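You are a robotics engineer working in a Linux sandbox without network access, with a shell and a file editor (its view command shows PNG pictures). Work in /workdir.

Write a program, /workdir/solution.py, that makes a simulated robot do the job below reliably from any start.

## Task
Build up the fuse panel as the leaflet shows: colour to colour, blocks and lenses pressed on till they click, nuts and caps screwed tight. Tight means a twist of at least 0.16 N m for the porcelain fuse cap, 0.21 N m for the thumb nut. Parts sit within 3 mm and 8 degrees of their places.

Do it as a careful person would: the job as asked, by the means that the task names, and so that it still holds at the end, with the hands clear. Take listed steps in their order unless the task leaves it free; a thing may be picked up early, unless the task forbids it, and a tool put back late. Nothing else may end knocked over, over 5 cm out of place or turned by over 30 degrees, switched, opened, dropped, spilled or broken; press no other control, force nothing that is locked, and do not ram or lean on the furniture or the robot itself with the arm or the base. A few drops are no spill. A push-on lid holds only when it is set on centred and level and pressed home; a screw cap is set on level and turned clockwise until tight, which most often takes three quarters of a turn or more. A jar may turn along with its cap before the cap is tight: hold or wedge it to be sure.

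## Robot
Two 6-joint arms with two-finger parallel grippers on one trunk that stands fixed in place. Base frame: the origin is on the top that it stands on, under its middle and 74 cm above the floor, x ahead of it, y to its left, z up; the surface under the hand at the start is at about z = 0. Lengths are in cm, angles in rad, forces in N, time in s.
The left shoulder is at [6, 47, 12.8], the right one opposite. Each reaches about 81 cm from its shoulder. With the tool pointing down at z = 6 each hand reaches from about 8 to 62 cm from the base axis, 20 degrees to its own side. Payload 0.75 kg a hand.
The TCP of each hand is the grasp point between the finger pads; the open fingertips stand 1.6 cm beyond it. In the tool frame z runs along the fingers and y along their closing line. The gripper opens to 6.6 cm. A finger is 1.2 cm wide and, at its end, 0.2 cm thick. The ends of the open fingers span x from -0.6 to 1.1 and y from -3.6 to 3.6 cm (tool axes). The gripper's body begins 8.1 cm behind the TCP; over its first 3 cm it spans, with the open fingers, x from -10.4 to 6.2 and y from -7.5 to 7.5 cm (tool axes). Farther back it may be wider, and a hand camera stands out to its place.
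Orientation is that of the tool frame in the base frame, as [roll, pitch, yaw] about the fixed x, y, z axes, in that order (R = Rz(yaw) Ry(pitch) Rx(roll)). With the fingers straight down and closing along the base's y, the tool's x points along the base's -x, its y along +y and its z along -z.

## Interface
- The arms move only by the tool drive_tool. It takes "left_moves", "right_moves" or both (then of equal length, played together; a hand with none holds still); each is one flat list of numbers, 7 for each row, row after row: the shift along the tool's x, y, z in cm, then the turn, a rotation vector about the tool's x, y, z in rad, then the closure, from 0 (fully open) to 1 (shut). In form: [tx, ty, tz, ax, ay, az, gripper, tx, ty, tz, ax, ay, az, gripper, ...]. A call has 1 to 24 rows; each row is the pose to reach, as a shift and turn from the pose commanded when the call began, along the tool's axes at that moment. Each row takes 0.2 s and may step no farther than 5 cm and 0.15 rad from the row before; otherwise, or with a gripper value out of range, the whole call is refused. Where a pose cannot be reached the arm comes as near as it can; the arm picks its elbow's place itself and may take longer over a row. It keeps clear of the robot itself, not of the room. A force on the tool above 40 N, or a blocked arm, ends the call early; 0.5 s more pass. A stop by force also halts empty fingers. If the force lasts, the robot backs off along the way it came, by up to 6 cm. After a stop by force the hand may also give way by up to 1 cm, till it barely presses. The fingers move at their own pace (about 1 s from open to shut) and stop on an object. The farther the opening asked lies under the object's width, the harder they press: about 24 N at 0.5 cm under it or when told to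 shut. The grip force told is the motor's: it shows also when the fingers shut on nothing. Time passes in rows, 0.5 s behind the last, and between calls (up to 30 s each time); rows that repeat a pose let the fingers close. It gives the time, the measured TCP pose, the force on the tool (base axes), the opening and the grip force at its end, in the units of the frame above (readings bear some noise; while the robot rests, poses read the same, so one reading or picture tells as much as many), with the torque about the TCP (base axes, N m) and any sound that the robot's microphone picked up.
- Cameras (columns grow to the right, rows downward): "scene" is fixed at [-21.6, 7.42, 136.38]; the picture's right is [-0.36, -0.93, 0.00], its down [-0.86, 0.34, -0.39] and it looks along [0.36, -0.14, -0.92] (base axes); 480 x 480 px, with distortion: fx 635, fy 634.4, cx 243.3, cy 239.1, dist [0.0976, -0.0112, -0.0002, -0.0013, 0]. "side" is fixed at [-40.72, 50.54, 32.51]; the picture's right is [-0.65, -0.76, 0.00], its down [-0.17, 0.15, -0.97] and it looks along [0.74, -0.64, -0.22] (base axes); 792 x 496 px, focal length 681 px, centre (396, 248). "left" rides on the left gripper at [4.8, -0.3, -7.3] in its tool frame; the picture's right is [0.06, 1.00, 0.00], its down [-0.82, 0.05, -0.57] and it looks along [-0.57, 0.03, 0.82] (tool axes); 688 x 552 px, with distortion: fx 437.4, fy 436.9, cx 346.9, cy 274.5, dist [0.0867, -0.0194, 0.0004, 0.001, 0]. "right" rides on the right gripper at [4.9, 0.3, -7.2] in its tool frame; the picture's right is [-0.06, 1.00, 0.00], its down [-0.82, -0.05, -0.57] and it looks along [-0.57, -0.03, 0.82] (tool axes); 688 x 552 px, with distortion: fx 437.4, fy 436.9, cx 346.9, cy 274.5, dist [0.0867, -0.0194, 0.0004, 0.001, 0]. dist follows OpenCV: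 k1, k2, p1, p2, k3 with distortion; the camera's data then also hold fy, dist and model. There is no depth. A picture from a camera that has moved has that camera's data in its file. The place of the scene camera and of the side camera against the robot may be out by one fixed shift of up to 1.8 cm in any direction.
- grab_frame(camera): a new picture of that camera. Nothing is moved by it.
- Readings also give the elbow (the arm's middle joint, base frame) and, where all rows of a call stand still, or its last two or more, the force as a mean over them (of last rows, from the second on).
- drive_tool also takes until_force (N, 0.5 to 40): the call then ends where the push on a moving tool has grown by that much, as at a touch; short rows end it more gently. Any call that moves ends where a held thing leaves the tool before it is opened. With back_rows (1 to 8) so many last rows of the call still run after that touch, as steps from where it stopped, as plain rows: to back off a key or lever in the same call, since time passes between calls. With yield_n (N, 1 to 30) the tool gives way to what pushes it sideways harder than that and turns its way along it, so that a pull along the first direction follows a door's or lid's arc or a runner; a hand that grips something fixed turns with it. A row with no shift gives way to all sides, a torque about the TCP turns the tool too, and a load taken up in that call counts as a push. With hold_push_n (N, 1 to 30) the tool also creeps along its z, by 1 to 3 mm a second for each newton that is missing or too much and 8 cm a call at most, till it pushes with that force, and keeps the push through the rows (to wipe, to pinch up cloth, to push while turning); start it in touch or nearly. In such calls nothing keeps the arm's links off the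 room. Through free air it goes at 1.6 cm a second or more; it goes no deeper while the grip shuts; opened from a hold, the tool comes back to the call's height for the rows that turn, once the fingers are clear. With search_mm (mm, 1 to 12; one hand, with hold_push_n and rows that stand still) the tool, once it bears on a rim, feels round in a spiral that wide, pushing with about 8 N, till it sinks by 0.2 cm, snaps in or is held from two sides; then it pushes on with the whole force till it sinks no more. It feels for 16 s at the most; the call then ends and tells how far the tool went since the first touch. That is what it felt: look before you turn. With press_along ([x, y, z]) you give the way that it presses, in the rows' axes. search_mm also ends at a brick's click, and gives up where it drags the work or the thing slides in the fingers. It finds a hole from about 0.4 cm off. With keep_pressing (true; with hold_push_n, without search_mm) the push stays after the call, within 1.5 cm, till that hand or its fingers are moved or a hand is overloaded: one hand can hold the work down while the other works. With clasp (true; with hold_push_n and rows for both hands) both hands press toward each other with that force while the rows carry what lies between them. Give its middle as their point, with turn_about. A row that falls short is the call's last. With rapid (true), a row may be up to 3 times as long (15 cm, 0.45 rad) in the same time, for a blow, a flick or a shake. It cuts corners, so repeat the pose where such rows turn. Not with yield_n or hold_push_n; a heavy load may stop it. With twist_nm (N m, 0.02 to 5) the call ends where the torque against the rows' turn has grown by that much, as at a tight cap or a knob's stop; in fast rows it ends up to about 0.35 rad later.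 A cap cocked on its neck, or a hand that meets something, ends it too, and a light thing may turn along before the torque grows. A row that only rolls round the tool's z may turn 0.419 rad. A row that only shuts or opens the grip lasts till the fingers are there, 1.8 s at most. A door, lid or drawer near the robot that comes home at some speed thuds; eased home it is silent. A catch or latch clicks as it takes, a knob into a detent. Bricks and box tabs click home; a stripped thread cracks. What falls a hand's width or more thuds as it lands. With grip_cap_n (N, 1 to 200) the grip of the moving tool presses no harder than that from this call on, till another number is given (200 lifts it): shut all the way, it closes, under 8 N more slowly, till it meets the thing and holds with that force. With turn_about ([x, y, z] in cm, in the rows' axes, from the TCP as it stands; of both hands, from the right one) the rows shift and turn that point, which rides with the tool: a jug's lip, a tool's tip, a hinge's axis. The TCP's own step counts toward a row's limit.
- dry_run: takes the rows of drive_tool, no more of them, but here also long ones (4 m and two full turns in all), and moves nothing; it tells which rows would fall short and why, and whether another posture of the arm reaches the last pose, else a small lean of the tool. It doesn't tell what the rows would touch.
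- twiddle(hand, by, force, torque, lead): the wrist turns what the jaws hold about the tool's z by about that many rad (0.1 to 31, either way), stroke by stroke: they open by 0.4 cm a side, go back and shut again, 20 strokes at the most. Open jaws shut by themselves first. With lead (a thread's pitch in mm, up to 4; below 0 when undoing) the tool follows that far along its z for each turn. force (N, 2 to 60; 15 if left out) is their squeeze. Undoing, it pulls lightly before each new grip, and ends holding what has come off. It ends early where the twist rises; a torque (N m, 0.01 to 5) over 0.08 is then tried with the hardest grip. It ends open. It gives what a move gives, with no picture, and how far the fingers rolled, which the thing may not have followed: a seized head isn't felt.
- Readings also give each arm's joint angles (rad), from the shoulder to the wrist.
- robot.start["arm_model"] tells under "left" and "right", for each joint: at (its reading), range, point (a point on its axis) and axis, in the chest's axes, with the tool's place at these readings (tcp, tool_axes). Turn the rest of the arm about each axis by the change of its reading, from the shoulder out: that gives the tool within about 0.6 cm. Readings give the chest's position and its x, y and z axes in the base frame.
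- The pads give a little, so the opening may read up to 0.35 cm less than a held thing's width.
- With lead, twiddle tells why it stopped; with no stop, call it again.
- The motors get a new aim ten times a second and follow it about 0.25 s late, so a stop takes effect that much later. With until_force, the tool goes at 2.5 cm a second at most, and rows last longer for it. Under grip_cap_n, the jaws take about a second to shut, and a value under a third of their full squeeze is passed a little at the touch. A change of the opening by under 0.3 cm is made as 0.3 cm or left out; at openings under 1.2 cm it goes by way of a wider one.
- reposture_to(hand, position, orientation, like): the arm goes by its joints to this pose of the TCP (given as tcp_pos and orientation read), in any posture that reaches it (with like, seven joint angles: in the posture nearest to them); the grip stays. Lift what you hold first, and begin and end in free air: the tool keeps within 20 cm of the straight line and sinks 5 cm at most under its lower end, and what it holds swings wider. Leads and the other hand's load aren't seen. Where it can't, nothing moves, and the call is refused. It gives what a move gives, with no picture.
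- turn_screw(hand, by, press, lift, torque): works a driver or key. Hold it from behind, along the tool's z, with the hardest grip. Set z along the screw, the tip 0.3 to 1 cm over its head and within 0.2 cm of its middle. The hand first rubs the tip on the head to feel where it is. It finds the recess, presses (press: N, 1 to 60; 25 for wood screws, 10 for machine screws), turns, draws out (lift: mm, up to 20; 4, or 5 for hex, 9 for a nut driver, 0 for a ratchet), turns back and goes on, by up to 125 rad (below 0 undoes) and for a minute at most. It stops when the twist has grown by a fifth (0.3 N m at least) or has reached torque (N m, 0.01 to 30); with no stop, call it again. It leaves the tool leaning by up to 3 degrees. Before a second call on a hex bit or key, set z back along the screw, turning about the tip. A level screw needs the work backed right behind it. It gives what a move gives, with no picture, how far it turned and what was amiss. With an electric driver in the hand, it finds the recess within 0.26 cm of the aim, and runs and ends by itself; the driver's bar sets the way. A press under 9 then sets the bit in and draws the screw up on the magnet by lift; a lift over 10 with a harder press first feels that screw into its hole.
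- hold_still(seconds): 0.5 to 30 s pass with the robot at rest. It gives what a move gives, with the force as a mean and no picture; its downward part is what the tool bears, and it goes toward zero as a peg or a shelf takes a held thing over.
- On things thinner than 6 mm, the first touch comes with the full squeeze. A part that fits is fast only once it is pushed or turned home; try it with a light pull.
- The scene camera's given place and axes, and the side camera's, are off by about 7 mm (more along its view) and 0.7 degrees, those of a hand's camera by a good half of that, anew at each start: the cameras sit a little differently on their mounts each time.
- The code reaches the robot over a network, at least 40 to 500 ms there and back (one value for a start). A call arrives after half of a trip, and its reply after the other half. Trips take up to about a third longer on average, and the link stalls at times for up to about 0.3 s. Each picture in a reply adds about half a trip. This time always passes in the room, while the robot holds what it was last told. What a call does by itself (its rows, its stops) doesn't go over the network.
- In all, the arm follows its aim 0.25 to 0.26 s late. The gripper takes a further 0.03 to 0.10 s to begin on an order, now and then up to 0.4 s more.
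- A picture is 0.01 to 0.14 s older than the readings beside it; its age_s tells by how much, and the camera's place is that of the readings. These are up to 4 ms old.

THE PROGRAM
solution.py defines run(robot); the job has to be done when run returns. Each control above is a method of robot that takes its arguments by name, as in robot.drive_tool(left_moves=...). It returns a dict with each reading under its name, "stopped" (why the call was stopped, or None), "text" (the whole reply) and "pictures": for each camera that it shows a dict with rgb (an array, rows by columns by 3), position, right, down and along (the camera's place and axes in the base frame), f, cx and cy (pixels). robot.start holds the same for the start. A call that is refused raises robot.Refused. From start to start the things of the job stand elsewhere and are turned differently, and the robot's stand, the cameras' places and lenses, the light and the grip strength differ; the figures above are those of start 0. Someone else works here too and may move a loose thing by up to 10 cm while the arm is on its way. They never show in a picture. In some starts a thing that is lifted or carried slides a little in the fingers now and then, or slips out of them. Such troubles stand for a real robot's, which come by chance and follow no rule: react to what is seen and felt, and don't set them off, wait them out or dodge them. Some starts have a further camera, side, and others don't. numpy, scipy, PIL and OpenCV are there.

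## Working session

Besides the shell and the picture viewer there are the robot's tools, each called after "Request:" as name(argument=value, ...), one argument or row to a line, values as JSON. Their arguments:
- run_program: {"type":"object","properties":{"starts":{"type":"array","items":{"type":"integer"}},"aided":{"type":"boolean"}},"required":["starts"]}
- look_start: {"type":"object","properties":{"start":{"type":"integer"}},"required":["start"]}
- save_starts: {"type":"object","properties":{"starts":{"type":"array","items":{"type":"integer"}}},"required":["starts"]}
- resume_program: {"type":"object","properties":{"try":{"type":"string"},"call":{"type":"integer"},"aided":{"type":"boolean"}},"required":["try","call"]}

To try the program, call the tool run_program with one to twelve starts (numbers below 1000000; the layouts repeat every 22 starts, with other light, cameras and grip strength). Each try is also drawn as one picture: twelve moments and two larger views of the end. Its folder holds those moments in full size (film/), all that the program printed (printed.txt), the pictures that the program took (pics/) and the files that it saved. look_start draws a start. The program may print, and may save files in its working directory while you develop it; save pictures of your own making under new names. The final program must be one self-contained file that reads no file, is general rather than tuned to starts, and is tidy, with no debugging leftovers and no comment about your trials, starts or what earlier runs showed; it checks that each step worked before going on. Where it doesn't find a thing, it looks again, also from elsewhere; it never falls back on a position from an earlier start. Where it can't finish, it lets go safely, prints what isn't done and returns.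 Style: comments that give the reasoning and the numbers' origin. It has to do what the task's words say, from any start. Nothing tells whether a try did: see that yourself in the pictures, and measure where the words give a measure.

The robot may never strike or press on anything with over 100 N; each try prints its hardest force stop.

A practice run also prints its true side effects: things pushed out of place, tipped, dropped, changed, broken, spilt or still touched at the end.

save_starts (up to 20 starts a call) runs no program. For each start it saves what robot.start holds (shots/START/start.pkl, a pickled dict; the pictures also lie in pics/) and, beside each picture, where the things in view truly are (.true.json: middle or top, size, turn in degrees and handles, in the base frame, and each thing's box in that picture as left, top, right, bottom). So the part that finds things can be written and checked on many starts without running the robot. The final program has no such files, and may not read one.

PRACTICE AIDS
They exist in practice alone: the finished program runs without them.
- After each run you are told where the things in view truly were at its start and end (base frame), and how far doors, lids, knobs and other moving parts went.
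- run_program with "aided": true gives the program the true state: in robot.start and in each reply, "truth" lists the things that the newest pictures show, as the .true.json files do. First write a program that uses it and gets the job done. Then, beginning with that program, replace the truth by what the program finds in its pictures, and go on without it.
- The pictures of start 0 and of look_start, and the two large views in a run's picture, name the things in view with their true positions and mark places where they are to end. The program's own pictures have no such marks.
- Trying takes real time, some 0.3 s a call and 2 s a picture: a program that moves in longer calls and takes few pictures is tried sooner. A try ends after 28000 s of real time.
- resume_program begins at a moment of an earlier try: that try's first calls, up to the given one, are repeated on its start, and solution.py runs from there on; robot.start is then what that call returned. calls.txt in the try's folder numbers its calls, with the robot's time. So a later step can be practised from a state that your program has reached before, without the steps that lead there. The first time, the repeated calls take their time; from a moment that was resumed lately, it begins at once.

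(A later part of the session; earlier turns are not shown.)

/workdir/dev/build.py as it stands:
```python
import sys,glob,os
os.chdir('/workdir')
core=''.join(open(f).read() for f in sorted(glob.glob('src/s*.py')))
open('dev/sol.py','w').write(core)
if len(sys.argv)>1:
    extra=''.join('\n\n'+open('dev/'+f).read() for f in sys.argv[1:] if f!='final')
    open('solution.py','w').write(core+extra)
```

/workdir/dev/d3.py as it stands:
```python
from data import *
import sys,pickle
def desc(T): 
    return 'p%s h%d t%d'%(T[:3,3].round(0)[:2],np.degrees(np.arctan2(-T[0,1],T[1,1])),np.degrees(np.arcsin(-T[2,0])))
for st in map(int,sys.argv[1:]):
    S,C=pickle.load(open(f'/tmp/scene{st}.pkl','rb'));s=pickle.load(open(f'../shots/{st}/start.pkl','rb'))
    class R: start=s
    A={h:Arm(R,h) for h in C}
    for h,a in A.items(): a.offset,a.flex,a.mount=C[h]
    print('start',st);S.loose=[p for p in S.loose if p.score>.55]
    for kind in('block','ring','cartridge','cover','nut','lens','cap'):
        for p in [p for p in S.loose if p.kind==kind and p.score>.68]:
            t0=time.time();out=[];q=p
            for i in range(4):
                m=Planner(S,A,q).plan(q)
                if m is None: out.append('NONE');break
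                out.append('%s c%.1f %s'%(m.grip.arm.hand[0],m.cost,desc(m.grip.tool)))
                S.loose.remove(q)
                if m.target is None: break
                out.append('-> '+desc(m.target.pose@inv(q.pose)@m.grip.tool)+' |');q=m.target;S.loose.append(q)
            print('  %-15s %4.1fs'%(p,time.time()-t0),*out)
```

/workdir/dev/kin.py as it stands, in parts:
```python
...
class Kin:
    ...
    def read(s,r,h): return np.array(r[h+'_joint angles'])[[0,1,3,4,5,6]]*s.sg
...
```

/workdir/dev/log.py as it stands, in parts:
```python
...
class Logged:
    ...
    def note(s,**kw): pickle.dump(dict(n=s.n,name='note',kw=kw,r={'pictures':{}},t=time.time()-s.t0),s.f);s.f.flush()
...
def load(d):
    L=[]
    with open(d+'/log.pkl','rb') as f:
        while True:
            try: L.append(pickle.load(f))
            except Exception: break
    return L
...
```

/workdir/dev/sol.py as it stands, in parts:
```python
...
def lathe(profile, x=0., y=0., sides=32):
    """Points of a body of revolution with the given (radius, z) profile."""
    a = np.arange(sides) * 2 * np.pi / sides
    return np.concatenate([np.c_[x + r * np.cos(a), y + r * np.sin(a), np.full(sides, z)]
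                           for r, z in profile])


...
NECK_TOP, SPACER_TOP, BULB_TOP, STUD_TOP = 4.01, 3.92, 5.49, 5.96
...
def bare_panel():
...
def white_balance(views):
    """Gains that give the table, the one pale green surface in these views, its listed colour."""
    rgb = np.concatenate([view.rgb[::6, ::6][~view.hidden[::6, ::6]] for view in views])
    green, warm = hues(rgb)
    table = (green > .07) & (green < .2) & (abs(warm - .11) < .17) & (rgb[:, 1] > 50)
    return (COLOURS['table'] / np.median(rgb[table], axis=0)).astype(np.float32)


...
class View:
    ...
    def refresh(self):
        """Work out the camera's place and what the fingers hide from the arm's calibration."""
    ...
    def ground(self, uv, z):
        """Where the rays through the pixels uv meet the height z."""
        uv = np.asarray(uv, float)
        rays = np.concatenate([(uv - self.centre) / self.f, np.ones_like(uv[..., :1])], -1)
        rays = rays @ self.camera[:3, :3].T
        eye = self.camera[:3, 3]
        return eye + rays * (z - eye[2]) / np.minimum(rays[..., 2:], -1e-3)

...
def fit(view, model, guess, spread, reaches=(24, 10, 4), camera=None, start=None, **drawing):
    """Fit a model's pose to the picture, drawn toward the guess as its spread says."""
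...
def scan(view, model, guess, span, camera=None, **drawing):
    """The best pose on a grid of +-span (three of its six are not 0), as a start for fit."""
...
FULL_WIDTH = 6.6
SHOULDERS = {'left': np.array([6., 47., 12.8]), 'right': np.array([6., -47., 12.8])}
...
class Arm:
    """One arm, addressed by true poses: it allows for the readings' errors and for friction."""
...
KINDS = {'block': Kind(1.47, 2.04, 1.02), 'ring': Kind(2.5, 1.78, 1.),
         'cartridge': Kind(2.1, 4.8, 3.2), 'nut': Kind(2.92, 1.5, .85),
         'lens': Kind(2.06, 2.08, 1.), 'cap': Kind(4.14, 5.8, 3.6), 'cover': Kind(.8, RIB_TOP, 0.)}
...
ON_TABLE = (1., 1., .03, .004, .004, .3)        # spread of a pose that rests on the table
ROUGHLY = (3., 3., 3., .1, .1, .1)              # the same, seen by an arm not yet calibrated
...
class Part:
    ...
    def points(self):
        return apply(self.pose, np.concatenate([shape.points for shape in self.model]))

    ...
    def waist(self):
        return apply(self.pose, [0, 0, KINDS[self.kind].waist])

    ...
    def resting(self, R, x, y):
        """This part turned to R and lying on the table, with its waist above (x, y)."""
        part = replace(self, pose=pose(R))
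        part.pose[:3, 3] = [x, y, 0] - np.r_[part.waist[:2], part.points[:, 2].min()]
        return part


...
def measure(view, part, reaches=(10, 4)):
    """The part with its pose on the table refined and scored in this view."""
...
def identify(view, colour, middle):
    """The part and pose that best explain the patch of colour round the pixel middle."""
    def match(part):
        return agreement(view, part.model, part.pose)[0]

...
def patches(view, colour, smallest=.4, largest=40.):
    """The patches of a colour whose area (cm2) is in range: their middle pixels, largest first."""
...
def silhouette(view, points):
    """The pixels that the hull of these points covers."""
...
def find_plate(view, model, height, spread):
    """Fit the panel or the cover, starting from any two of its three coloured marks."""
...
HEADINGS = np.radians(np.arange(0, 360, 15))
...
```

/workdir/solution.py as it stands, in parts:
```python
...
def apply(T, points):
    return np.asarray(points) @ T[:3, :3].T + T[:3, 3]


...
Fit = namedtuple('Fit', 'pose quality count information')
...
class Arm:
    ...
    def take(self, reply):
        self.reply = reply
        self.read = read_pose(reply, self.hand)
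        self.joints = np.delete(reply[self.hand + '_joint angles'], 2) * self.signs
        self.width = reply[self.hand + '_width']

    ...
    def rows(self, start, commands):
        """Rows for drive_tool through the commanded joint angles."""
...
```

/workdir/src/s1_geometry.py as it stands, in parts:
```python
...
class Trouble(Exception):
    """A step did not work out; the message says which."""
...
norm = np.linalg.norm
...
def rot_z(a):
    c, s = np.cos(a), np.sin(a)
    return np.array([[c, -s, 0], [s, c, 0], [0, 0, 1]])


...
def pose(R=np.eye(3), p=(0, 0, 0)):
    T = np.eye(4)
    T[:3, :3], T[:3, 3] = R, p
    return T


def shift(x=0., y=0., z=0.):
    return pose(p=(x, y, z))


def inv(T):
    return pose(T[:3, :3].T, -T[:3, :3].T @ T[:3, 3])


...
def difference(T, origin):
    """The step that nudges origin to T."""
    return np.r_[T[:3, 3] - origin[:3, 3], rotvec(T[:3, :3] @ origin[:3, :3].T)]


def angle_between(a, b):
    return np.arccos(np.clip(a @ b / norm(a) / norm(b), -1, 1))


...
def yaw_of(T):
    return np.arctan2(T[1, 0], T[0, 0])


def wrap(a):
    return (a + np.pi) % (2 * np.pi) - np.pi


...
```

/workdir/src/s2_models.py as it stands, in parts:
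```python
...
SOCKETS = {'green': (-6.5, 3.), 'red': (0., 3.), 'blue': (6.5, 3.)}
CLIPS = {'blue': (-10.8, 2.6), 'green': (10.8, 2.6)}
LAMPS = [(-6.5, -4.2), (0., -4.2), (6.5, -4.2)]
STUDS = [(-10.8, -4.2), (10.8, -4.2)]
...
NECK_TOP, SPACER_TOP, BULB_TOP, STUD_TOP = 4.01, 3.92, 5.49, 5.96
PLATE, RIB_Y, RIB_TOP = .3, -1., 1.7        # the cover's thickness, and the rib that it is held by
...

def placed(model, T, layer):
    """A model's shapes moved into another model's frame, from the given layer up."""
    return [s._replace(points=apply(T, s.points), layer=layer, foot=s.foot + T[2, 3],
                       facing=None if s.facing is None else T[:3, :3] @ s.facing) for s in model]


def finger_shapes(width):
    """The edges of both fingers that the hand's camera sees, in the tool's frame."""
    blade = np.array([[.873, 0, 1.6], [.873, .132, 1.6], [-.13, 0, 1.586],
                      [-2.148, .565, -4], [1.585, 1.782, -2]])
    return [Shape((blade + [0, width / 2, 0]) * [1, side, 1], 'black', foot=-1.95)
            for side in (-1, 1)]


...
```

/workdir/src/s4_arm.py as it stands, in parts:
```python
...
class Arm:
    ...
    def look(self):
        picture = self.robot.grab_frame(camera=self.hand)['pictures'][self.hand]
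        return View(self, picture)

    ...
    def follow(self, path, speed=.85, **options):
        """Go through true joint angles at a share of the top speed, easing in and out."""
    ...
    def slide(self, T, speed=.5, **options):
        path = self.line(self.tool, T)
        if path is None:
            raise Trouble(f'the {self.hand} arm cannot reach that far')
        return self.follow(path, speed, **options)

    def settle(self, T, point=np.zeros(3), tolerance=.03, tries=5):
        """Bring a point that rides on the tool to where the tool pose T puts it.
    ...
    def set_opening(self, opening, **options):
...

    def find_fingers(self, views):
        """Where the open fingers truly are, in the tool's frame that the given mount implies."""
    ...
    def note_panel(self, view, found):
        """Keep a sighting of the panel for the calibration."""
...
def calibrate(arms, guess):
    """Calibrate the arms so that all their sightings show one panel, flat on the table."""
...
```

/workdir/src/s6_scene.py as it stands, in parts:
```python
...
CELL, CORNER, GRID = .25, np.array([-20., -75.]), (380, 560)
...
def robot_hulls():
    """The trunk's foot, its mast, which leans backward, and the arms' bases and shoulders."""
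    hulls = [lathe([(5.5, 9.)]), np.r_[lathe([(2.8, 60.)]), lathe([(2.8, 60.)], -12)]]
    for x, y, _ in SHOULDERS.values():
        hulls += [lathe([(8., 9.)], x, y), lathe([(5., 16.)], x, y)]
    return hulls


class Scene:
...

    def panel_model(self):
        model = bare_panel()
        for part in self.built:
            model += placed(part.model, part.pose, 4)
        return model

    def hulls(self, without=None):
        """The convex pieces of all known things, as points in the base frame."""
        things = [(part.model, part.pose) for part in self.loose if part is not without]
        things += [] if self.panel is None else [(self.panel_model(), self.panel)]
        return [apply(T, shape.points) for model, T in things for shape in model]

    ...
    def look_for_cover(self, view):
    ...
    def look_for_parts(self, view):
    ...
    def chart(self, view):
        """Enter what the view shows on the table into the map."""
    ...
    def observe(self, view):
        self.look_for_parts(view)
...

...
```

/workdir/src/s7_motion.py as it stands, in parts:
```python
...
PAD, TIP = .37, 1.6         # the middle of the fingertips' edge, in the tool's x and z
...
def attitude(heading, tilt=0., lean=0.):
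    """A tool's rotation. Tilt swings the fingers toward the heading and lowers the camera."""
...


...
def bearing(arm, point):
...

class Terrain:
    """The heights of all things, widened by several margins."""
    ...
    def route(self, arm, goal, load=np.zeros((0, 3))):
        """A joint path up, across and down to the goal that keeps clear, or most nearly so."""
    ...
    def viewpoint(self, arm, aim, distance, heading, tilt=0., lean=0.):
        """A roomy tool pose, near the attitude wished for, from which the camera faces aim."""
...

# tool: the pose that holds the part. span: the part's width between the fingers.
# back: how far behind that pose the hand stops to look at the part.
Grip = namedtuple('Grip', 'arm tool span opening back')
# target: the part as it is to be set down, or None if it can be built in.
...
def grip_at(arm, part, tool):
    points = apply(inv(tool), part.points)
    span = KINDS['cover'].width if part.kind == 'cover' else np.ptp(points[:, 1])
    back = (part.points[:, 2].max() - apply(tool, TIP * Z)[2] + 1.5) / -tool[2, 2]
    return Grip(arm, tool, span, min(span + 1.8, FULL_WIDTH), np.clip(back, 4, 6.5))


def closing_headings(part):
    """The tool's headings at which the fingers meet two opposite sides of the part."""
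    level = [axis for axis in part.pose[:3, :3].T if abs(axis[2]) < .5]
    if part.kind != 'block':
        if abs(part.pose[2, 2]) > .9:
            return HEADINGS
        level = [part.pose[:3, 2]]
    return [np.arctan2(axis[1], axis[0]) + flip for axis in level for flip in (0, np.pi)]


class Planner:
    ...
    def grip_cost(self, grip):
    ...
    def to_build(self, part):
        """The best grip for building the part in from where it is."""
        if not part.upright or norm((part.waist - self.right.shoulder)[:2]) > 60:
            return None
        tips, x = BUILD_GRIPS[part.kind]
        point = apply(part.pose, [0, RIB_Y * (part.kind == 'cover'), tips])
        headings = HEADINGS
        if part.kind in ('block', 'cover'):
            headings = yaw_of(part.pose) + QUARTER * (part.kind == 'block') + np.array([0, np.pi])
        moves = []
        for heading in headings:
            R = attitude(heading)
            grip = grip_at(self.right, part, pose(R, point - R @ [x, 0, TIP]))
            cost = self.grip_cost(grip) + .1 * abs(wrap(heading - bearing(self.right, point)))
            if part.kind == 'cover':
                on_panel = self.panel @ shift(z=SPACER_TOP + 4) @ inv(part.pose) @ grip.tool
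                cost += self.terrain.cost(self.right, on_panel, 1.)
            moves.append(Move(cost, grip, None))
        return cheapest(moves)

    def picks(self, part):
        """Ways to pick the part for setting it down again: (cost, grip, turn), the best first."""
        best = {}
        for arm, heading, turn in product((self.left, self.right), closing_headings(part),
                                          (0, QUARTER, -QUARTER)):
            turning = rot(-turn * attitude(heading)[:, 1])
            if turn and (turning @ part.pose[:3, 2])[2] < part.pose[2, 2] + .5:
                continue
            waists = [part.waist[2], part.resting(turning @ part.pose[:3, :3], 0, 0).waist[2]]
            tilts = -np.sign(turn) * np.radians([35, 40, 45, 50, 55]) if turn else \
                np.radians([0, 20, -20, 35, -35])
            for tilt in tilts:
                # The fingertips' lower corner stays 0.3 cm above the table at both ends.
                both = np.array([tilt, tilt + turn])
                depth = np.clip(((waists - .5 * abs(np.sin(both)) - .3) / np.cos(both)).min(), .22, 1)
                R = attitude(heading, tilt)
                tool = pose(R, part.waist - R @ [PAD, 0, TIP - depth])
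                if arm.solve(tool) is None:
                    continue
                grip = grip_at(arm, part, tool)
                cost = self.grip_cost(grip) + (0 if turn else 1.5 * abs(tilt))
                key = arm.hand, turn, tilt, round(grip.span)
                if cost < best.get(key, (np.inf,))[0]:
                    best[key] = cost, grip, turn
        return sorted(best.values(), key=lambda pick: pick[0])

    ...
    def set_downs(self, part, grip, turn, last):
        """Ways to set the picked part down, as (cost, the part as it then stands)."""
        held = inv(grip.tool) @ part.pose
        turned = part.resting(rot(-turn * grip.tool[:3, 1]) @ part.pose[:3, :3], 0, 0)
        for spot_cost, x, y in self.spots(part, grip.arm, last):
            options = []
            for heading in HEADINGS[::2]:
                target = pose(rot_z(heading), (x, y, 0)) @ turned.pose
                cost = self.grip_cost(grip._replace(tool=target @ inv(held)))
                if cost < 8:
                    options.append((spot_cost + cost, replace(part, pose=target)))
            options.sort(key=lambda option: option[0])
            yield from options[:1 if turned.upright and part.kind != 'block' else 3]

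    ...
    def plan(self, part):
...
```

View /workdir/v/m1.png

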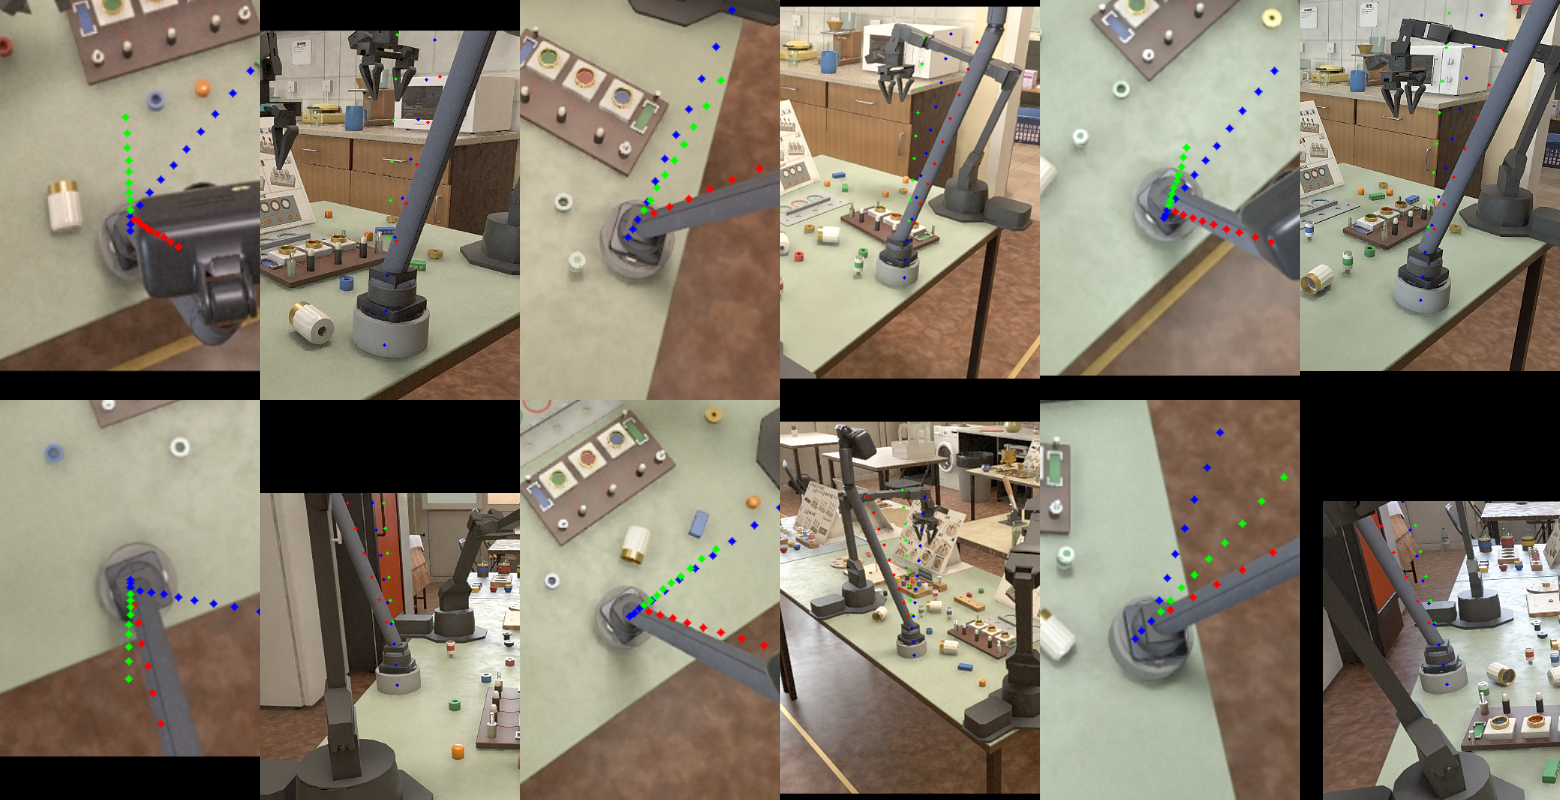

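```bash
cd /workdir && python3 - <<'EOF'
p='src/s6_scene.py';s=open(p).read()
a=s.index("    hulls = [lathe([(5.5, 9.)])");b=s.index("    return hulls")
s=s[:a]+'''    hulls = [lathe([(5., 6.)]), lathe([(3.4, 11.)])]
    hulls += [lathe([(2.3, 15 + 2.2 * back)], -back) for back in range(0, 20, 2)]
    for x, y, _ in SHOULDERS.values():
        hulls += [lathe([(radius, top)], x, y) for radius, top in ((10, 2), (7.5, 8.5), (5, 16))]
'''+s[b:]
open(p,'w').write(s)
p='src/s7_motion.py';s=open(p).read()
s=s.replace('''        level = [part.pose[:3, 2]]
''','''        level = [part.pose[:3, 2], np.cross(Z, part.pose[:3, 2])]
''')
s=s.replace('''                cost = self.grip_cost(grip) + (0 if turn else 1.5 * abs(tilt))
''','''                cost = (self.grip_cost(grip) + (0 if turn else 1.5 * abs(tilt))
                        + 2 * max(grip.span - 4.8, 0))
''')
open(p,'w').write(s)
open('src/s8_handling.py','w').write('''

# ---------------------------------------------------------------- handling

# Where each arm looks to see its share of the table.
SURVEY = {'right': [(46, -48), (26, -52), (26, -34), (47, -30), (46, -12), (27, -16), (10, -31),
                    (9, -14), (16, 1), (33, 3)],
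          'left': [(52, 24), (52, 6), (36, -6), (36, 10), (36, 26), (20, 24), (20, 8), (18, -8),
                   (6, 14), (6, 28)]}
IN_HAND = (.25, .03, .25, .012, .08, .015)      # the pads fix a part's y and its turn about x and z


def in_air(model):
    return [shape._replace(foot=-99.) for shape in model]


class Handler:
    """Finds things on the table, and picks them up and sets them down."""

    def __init__(self, robot):
        self.robot = robot
        self.arms = {hand: Arm(robot, hand) for hand in ('right', 'left')}
        self.scene = Scene()
        self.random = np.random.default_rng(0)

    def travel(self, arm, goal, held=None):
        """Take the arm to a pose, with the other one out of its way."""
        terrain = Terrain(self.scene)
        for other in self.arms.values():
            side = np.sign(other.shoulder[1])
            rest = pose(attitude(-.3 * side), (30, 42 * side, 26))
            if other is not arm and norm(other.tool[:3, 3] - rest[:3, 3]) > 6:
                other.follow(terrain.route(other, rest))
        if held is None:
            arm.follow(terrain.route(arm, goal))
        else:
            arm.follow(terrain.route(arm, goal, held.points[::4]), speed=.65)
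        if norm(difference(arm.tool, goal) * [1, 1, 1, 15, 15, 15]) > 2:
            raise Trouble(f'the {arm.hand} hand did not get where it was sent')

    def look_at(self, arm, aim, distance, turn=0., tilt=0., lean=0.):
        """A view of a point, or None if there is no roomy pose for it."""
        aim = np.r_[aim, 0.][:3]
        T = Terrain(self.scene).viewpoint(arm, aim, distance, bearing(arm, aim) + turn, tilt, lean)
        if T is None:
            return None
        self.travel(arm, T)
        return arm.look()

    def sweep(self, arm, turn):
        views = [self.look_at(arm, aim, 34, turn * (-1) ** i)
                 for i, aim in enumerate(SURVEY[arm.hand])]
        return [view for view in views if view is not None]

    def sight_panel(self, arm, panel):
        """Look at the panel from a dozen postures, which tell the joints' errors apart."""
        model, views = bare_panel(), []
        nearest, spread = (19, .42) if arm.hand == 'right' else (24, .3)
        for k in range(24):
            aim = panel[:3, 3] + [*self.random.uniform(-3, 3, 2), 2]
            view = self.look_at(arm, aim, nearest + self.random.uniform(0, 9),
                                (k % 12 - 5.5) * spread, *self.random.uniform(-.4, .4, 2))
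            if view is None:
                continue
            views.append(view)
            found = find_plate(view, model, 2.5, ROUGHLY) or fit(
                view, model, panel, ROUGHLY,
                start=scan(view, model, panel, np.array([3.5, 3.5, 0, 0, 0, .12])))
            if found.quality > .62 and found.count > 100:
                arm.note_panel(view, found)
            if k >= 11 and len(arm.sightings) >= 10:
                break
        if len(arm.sightings) < 4:
            raise Trouble(f'the {arm.hand} camera does not see the panel well')
        return views

    def survey(self):
        """Calibrate both arms on the panel, and find all that stands on the table."""
        views, panel = [], None
        for arm in self.arms.values():
            own = []
            for turn in (.5, -.9):
                own += self.sweep(arm, turn)
                arm.gain = white_balance(own)
                for view in own:
                    view.refresh()
                if panel is None:
                    fits = filter(None, (find_plate(view, bare_panel(), 2.5, ROUGHLY) for view in own))
                    best = max(fits, key=lambda found: found.quality * found.count, default=None)
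                    panel = best and pose(rot_z(yaw_of(best.pose)), best.pose[:3, 3] * [1, 1, 0])
                if panel is not None:
                    break
            else:
                raise Trouble('the panel is nowhere to be seen')
            own += self.sight_panel(arm, panel)
            arm.fingers = max((arm.find_fingers(some) for some in (own, own[:10], own[10:])),
                              key=lambda found: found.quality)
            panel = calibrate([a for a in self.arms.values() if a.fingers], panel)
            views += own
        self.scene.panel = panel
        for view in views:
            view.refresh()
            self.scene.look_for_cover(view)
        for view in views * 2:      # the second round drops what later views disprove
            self.scene.look_for_parts(view)
        for view in views:
            self.scene.chart(view)

    def candidates(self, kind, colour):
        parts = [part for part in self.scene.loose
                 if (part.kind, part.colour) == (kind, colour) and part.score > .55]
        best = max((part.score for part in parts), default=0)
        return [part for part in parts if part.score > best - .15]

    def choose(self, kind, colour):
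        """The part of this sort that is easiest to get at, and the next move for it."""
        plans = [(part, Planner(self.scene, self.arms, part).plan(part))
                 for part in self.candidates(kind, colour)]
        return min((plan for plan in plans if plan[1] is not None),
                   key=lambda plan: plan[1].cost, default=(None, None))

    def inspect(self, arm, part):
        """Read the part afresh from close by; None if it is not there."""
        view = arm.look()
        self.scene.loose = [other for other in self.scene.loose if other is not part]
        if part.kind == 'cover':
            found = fit(view, part.model, part.pose, ON_TABLE)
            readings = [replace(part, pose=found.pose, score=found.quality, distance=15.)]
        else:
            readings = [measure(view, part, (24, 10, 4))]
            if readings[0].score < .85:
                readings += [identify(view, part.colour, middle)
                             for middle in patches(view, part.colour)
                             if norm(view.ground(middle, part.waist[2]) - part.waist) < 3]
        best = max(filter(None, readings), key=lambda reading: reading.trust)
        if best.score > .6:
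            self.scene.loose.append(best)
        self.scene.observe(view)
        return best if best in self.scene.loose else None

    def in_hand(self, view, held, behind='table'):
        """The held part with its pose in the tool's frame fitted to the view."""
        found = fit(view, in_air(held.model), held.pose, IN_HAND, (20, 10, 4), view.arm.mount,
                    behind=behind, spacing=4)
        return replace(held, pose=found.pose, score=found.quality)

    def pick(self, part, grip):
        """Pick the part up; gives it with its pose in the tool's frame, or None to plan anew."""
        arm = grip.arm
        arm.opening = grip.opening
        self.travel(arm, grip.tool @ shift(z=-grip.back))
        seen = self.inspect(arm, part)
        if seen is None or seen.kind != part.kind:
            return None
        change = motion_between(part, seen)
        if change is None or norm(seen.waist - part.waist) > 1.2:
            return None
        tool = change @ grip.tool
        arm.slide(tool @ shift(z=-1.2))
        arm.slide(tool, .25)
        arm.settle(tool, TIP * Z, .12, 2)
        arm.set_opening(0)
        self.scene.loose.remove(seen)
        if abs(arm.width + .1 - grip.span) > .4:
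            arm.set_opening(grip.opening)
            arm.slide(tool @ shift(z=-grip.back))
            self.scene.observe(arm.look())
            return None
        held = replace(seen, pose=inv(tool) @ seen.pose)
        held.pose[[0, 2], 3] = (inv(arm.tool) @ seen.pose)[[0, 2], 3]
        arm.slide(shift(z=3.5) @ tool)
        return self.in_hand(arm.look(), held)

    def put_down(self, held, grip, target):
        arm = grip.arm
        planned = target.pose @ inv(grip.held)
        self.travel(arm, shift(z=3) @ planned, held)
        view = arm.look()
        held = self.in_hand(view, held)
        tool = target.pose @ inv(held.pose)
        arm.slide(shift(z=.8) @ tool)
        arm.slide(shift(z=-.1) @ tool, .2)
        arm.set_opening(grip.opening)
        placed_part = replace(target, pose=arm.tool @ held.pose)
        placed_part = placed_part.resting(target.pose[:3, :3], *placed_part.waist[:2])
        arm.slide(tool @ shift(z=-grip.back), .4)
        self.inspect(arm, placed_part)

    def fetch(self, kind, colour):
        """Get a part of this sort into the right hand, held as it is built in."""
        for _ in range(12):
            part, move = self.choose(kind, colour)
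            if part is None:
                raise Trouble(f'no {colour} {kind} to be had')
            held = self.pick(part, move.grip)
            if held is not None and move.target is None:
                return held
            if held is not None:
                self.put_down(held, move.grip, move.target)
        raise Trouble(f'the {colour} {kind} could not be picked up')


def motion_between(part, seen):
    """The shift and turn on the table from one reading of a part to another, if they are alike."""
    turn = 0.
    if angle_between(part.pose[:3, 2], seen.pose[:3, 2]) > .3:
        return None
    if part.kind in ('block', 'cover') or abs(part.pose[2, 2]) < .9:
        axis = 2 if abs(part.pose[2, 2]) < .9 else 0
        turn = np.arctan2(*seen.pose[1::-1, axis]) - np.arctan2(*part.pose[1::-1, axis])
        turn = wrap(2 * turn) / 2
    return pose(rot_z(turn), seen.waist) @ shift(*-part.waist) if abs(turn) < .3 else None
''')
p='src/s7_motion.py';s=open(p).read()
s=s.replace('''# tool: the pose that holds the part. span: the part's width between the fingers.
# back: how far behind that pose the hand stops to look at the part.
Grip = namedtuple('Grip', 'arm tool span opening back')''','''# tool: the pose that holds the part. held: the part's pose in the tool's frame.
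# span: its width between the fingers. back: how far short the hand stops to look at it.
Grip = namedtuple('Grip', 'arm tool held span opening back')''')
s=s.replace("return Grip(arm, tool, span, min(span + 1.8, FULL_WIDTH), np.clip(back, 4, 6.5))","return Grip(arm, tool, inv(tool) @ part.pose, span, min(span + 1.8, FULL_WIDTH),\n                np.clip(back, 4, 6.5))")
s=s.replace('''        held = inv(grip.tool) @ part.pose
        turned''','''        turned''').replace("target @ inv(held)))","target @ inv(grip.held)))")
s=s.replace("self.panel @ shift(z=SPACER_TOP + 4) @ inv(part.pose) @ grip.tool","self.panel @ shift(z=SPACER_TOP + 4) @ inv(grip.held)")
open(p,'w').write(s)
EOF
cd dev; python3 build.py; python3 d3.py 0 1 3 6 9 11 12 16 | grep -E "start|NONE|\|.*\|" | cut -c1-230
```

```text
start 0
  white cap        0.8s l c11.7 p[7. 9.] h78 t-20 -> p[13.  5.] h-41 t-20 | l c4.1 p[13.  5.] h48 t-35 -> p[13.  3.] h-161 t55 | r c0.0 p[12.  2.] h90 t0
start 1
  blue block       0.6s r c10.3 p[ 52. -43.] h66 t35 -> p[ 50. -42.] h-53 t35 | r c5.2 p[ 49. -43.] h36 t45 -> p[ 47. -44.] h126 t-45 | r c0.1 p[ 48. -45.] h36 t0
  green block      0.8s r c8.5 p[ 43. -34.] h127 t0 -> p[ 40. -37.] h157 t0 | r c4.5 p[ 40. -36.] h67 t-35 -> p[ 40. -38.] h97 t54 | r c0.0 p[ 40. -37.] h7 t0
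  white cap        0.7s l c8.2 p[29. 10.] h-39 t0 -> p[23. -0.] h-9 t0 | l c4.1 p[22.  0.] h-9 t39 -> p[20. -2.] h50 t-50 | r c0.0 p[20. -2.] h75 t0
start 3
  green block      0.2s r c8.9 p[ 31. -34.] h120 t0 -> p[ 35. -32.] h150 t0 | r c4.8 p[ 35. -33.] h60 t45 -> p[ 34. -31.] h120 t-45 | r c0.0 p[ 35. -32.] h30 t0
start 6
  blue block       0.3s r c9.3 p[ 39. -29.] h114 t0 -> p[ 32. -32.] h144 t0 | r c5.2 p[ 32. -33.] h-125 t-39 -> p[ 30. -33.] h114 t49 | r c0.0 p[ 30. -32.] h24 t0
  white cap        0.3s l c10.6 p[ 6. 10.] h76 t-20 -> p[10. 10.] h-43 t-20 | l c4.7 p[10. 10.] h-43 t50 -> p[11.  7.] h-13 t-40 | r c0.0 p[10.  8.] h90 t0
  white cap        0.3s l c10.6 p[26. 15.] h-67 t0 -> p[25. 10.] h-37 t0 | l c6.2 p[25. 10.] h-37 t45 -> p[11.  7.] h-7 t-45 | r c0.0 p[10.  8.] h90 t0
  white cap        0.8s l c12.8 p[26. 31.] h-59 t-20 -> p[15. 10.] h-59 t-20 | l c4.8 p[16. 10.] h30 t-35 -> p[10.  8.] h-149 t55 | r c0.0 p[10.  8.] h90 t0
start 9
  white cap        6.0s NONE
  white cap        0.8s l c9.3 p[30. 13.] h5 t20 -> p[25.  0.] h35 t20 | l c4.2 p[25.  0.] h-144 t39 -> p[25. -2.] h65 t-50 | r c0.0 p[25. -2.] h59 t0
start 11
  blue block       0.7s r c8.8 p[ 48. -46.] h-23 t0 -> p[ 50. -50.] h36 t0 | r c4.7 p[ 49. -49.] h126 t-35 -> p[ 52. -47.] h-53 t55 | r c0.1 p[ 53. -47.] h36 t0
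  blue cartridge   0.6s l c9.5 p[43. 25.] h94 t0 -> p[27.  7.] h-175 t0 | l c4.9 p[27.  7.] h-175 t-35 -> p[21.  5.] h-145 t54 | r c0.0 p[20.  5.] h75 t0
  white cap        1.4s l c13.2 p[13. -1.] h-49 t0 -> p[13. -3.] h-49 t0 | l c9.1 p[12. -2.] h130 t0 -> p[13. -3.] h-49 t0 | r c5.1 p[13. -3.] h130 t39 -> p[  5. -13.] h-49 t-50 | r c0.0 p[  5. -12.] h75 t0
start 12
  green block      1.3s r c10.0 p[ 34. -52.] h136 t-35 -> p[ 36. -49.] h46 t-35 | r c4.2 p[ 34. -49.] h136 t-39 -> p[ 35. -49.] h-73 t50 | r c0.0 p[ 35. -50.] h16 t0
  white cap        0.9s l c11.0 p[11. 13.] h-81 t0 -> p[15.  2.] h-51 t0 | l c6.8 p[15.  3.] h-51 t39 -> p[16.  0.] h8 t-49 | r c0.0 p[15.  0.] h75 t0
start 16
  blue block       0.5s r c10.7 p[  1. -32.] h147 t-20 -> p[ 41. -45.] h27 t-20 | r c4.7 p[ 39. -44.] h117 t-35 -> p[ 35. -44.] h-62 t54 | r c0.0 p[ 35. -45.] h27 t0
  green block      0.8s r c9.1 p[ 25. -43.] h128 t20 -> p[ 32. -45.] h-81 t20 | r c4.4 p[ 34. -45.] h8 t-45 -> p[ 32. -44.] h-81 t45 | r c0.0 p[ 33. -45.] h8 t0
  white cap        0.5s r c8.3 p[16. -3.] h176 t0 -> p[15. -3.] h-63 t0 | r c4.3 p[15. -3.] h116 t45 -> p[13. -0.] h-33 t-45 | r c0.0 p[12.  0.] h90 t0
```

```bash
cd /workdir && python3 - <<'EOF'
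p='src/s2_models.py';s=open(p).read()
a=s.index("def placed(");b=s.index("def finger_shapes")
s=s[:a]+'''def placed(model, T, layer, floor):
    """What shows above a floor of a model that is moved into another model's frame."""
    shapes = [s._replace(points=apply(T, s.points), layer=layer, foot=floor + .1,
                         facing=None if s.facing is None else T[:3, :3] @ s.facing) for s in model]
    return [s._replace(points=np.maximum(s.points, [-99, -99, floor]))
            for s in shapes if s.points[:, 2].max() > floor + .05]


def panel_model(built):
    """The panel with the parts that have been built in."""
    model = bare_panel()
    covers = [part for part in built if part.kind == 'cover']
    layer, floor = (9, SPACER_TOP + PLATE) if covers else (4, NECK_TOP)
    for cover in covers:
        standing = [shape for shape in model if shape.layer == 4]
        necks = [shape._replace(layer=8, foot=3.8) for shape in model if shape.layer == 3]
        plate = [shape._replace(points=apply(cover.pose, shape.points), layer=(5, 6, 9)[shape.layer],
                                colour='any' if shape.colour == 'table' else shape.colour)
                 for shape in cover.model]
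        model += plate + necks + placed(standing, np.eye(4), layer, floor)
    for part in built:
        if part.kind == 'block':
            model += placed(part.model, part.pose, 2.7, 2.)
        elif part.kind not in ('ring', 'cover'):
            model += placed(part.model, part.pose, layer + .1 * (part.kind != 'cartridge'), floor)
    return model


'''+s[b:]
open(p,'w').write(s)
p='src/s6_scene.py';s=open(p).read()
a=s.index("    def panel_model(self):");b=s.index("    def hulls(self")
s=s[:a]+s[b:]
s=s.replace("self.panel_model()","panel_model(self.built)")
open(p,'w').write(s)
EOF
cat > dev/state.py <<'EOF'
def dump_state(b,label):
    d={k:v for k,v in b.__dict__.items() if k not in('robot','arms','scene')}
    part=lambda p:dict(p.__dict__)
    st=dict(arms={h:{k:(tuple(v) if k=='fingers' and v is not None else v) for k,v in a.__dict__.items() if k not in('robot','reply')} for h,a in b.arms.items()},
        panel=b.scene.panel,built=[part(p) for p in b.scene.built],loose=[part(p) for p in b.scene.loose],votes=__import__('zlib').compress(b.scene.votes.tobytes(),1),
        own={k:v for k,v in d.items() if isinstance(v,(int,float,str,np.ndarray))})
    b.robot.note(kind='state',label=label,state=st)
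def load_state(b,st):
    for h,a in b.arms.items():
        a.__dict__.update(st['arms'][h]);a.fingers=a.fingers and Fit(*a.fingers)
    b.scene.panel=st['panel'];b.scene.built=[Part(**p) for p in st['built']];b.scene.loose=[Part(**p) for p in st['loose']]
    b.scene.votes=np.frombuffer(__import__('zlib').decompress(st['votes']),np.int16).reshape(4,*GRID).copy();b.__dict__.update(st['own'])
EOF
cat > dev/exp3.py <<'EOF'
import traceback,re
np.set_printoptions(precision=2,suppress=True,linewidth=200)
def say(b,*a):
    t=' '.join(str(x) for x in a);b.robot.note(kind='say',text=t)
def extra(r): return ' | '.join(l for l in r['text'].split('\n') if not re.match(r'(clock|left_|right_|chest)',l))
def status(b,tag,held,panel):
    a=b.arms['right'];p=inv(panel)@a.tool@held.pose
    say(b,tag,'xyz',p[:3,3],'tilt %.1f'%np.degrees(np.arccos(min(p[2,2],1))),'F',a.reply['right_force'],'w',a.width,extra(a.reply))
def still(a,n=3,**kw): a.take(a.robot.drive_tool(**a.rows(a.joints,[a.joints]*n),**kw))
def insert(b,held,xy,entry,seat):
    a=b.arms['right'];S=b.scene;ter=Terrain(S);kind=held.kind
    def tool_for(P,z,ang,held): return P@pose(rot_z(ang),(*xy,z))@inv(held.pose)
    hover=max(entry+1.2,4.5)+(.6 if kind=='cover' else 0)
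    angs=[0] if kind=='cover' else [0,np.pi] if kind=='block' else HEADINGS
    def cost(ang):
        T=tool_for(S.panel,hover,ang,held);look=-T[:3,0]@(S.panel[:3,3]-T[:3,3])
        return ter.cost(a,T,a.width)-.05*look+.3*abs(wrap(np.arctan2(-T[0,1],T[1,1])-bearing(a,T[:3,3])))
    ang=min(angs,key=cost)
    b.travel(a,tool_for(S.panel,hover,ang,held),held)
    P=S.panel
    for z in (entry+.45,):
        b.robot.note(kind='hover',held=dict(held.__dict__),panel=P);v=a.look()
        h2=b.in_hand(v,held,'any')
        hid=v.hidden|(cv2.dilate(silhouette(v,apply(v.tool,h2.points)).astype(np.uint8),np.ones((9,9),np.uint8))>0)
        f=fit(v,panel_model(S.built),P,(.3,.3,.1,.004,.004,.02),(16,8,4),hidden=hid)
        say(b,'hover',held,'held',held.pose[:3,3],'%.2f'%held.score,'->',difference(h2.pose,held.pose)*[1,1,1,57,57,57],'%.2f'%h2.score,'panel',difference(f.pose,P)*[1,1,1,57,57,57],'%.2f'%f.quality,f.count)
        if f.quality>.5 and f.count>40: P=f.pose
        if h2.score>.55: held=h2
        T=tool_for(P,z,ang,held);a.slide(T,.3);status(b,' above',held,P)
        a.settle(T,held.pose[:3,3],.05,5);status(b,' settled',held,P)
    b.robot.note(kind='entry',held=dict(held.__dict__),panel=P);a.look()
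    a.slide(tool_for(P,entry-.4,ang,held),.12);status(b,' entered',held,P)
    if seat<entry-.6: a.slide(tool_for(P,seat-.2,ang,held),.2);status(b,' down',held,P)
    if kind in('block','lens'):
        for n in (10,20,30):
            still(a,10,hold_push_n=n);status(b,' push%d'%n,held,P)
            if 'click' in a.reply['text']: break
    if kind in('nut','cap'):
        still(a,6,hold_push_n=4);status(b,' push4',held,P)
        b.robot.note(kind='set',held=dict(held.__dict__),panel=P);a.look()
        for i in range(3):
            a.take(b.robot.twiddle(hand='right',by=9.,force=20,torque=.27 if kind=='nut' else .21,lead=1.5));status(b,' twiddle',held,P)
            b.robot.note(kind='turned',held=dict(held.__dict__),panel=P);a.look()
            if a.reply['stopped'] or 'tight' in a.reply['text'] or 'twist' in a.reply['text']: break
    p=inv(P)@a.tool@held.pose
    a.set_opening(KINDS[kind].width+.9);status(b,' open',held,P)
    a.slide(shift(z=4.5)@a.tool,.4)
    S.built.append(replace(held,pose=pose(p=(*xy,seat))))
    b.robot.note(kind='after',part=dict(S.built[-1].__dict__),panel=P);r=b.robot.grab_frame(camera='right')
    tr=[t for t in r.get('truth') or [] if t['name']=='fuse panel']
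    if tr:
        TP=pose(rot_z(np.radians(tr[0]['yaw'])),[*tr[0]['centre'][:2],0])
        for t in r['truth']:
            c=apply(inv(TP),t['centre'])
            if kind in t['name'] and norm(c[:2]-xy)<3.2: say(b,' truth',t['name'],c,t['tilt'],t['foot_top_z'],'panel',tr[0]['centre'],tr[0]['yaw'])
def run(robot):
    robot=Logged(robot);b=Handler(robot)
    b.survey();dump_state(b,'survey')
    say(b,'survey',[(len(a.sightings),round(a.fingers.quality,2),np.degrees(a.offset)) for a in b.arms.values()],b.scene.panel[:3,3],[(str(p),round(p.score,2)) for p in b.scene.loose])
    jobs=[('block',c,xy,2.,1.4) for c,xy in CLIPS.items()]+[('ring',c,xy,4.01,3.1) for c,xy in SOCKETS.items()]+[('cartridge',c,xy,4.01,2.) for c,xy in SOCKETS.items()]
    jobs+=[('cover','grey',(0,0),6.9,3.92)]+[('nut','brass',xy,5.96,5.) for xy in STUDS]+[('lens','orange',xy,5.49,4.2) for xy in LAMPS]+[('cap','white',xy,7.,3.6) for xy in SOCKETS.values()]
    for i,(kind,c,xy,entry,seat) in enumerate(jobs):
        try:
            say(b,'==',kind,c,b.arms['right'].reply['clock']);held=b.fetch(kind,c);insert(b,held,np.array(xy),entry,seat)
        except Exception as e:
            say(b,traceback.format_exc()[-500:]);print(kind,c,repr(e)[:100])
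            for a in b.arms.values():
                if a.opening==0: a.set_opening(6)
        dump_state(b,i)
EOF
cat > dev/says.py <<'EOF'
import sys,re;from log import load
for d in sys.argv[1:]:
    print('#####',d)
    for e in load('../runs/'+d):
        if e['name']=='note' and e['kw'].get('kind')=='say': print(e['n'],e['kw']['text'])
EOF
cd dev; python3 build.py log.py state.py exp3.py; python3 -m pyflakes ../solution.py 2>/dev/null | head; python3 -c "import ast;ast.parse(open('../solution.py').read())"; (for i in $(seq 1 400); do sleep 15; echo $(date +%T) $(ps -eo pcpu,rss,cmd --sort=-rss | head -4 | tail -3 | cut -c1-60 | tr '\n' ';') $(free -m | sed -n 2p); done > /tmp/mon.txt 2>&1 &)
```

```text
(no output)
```

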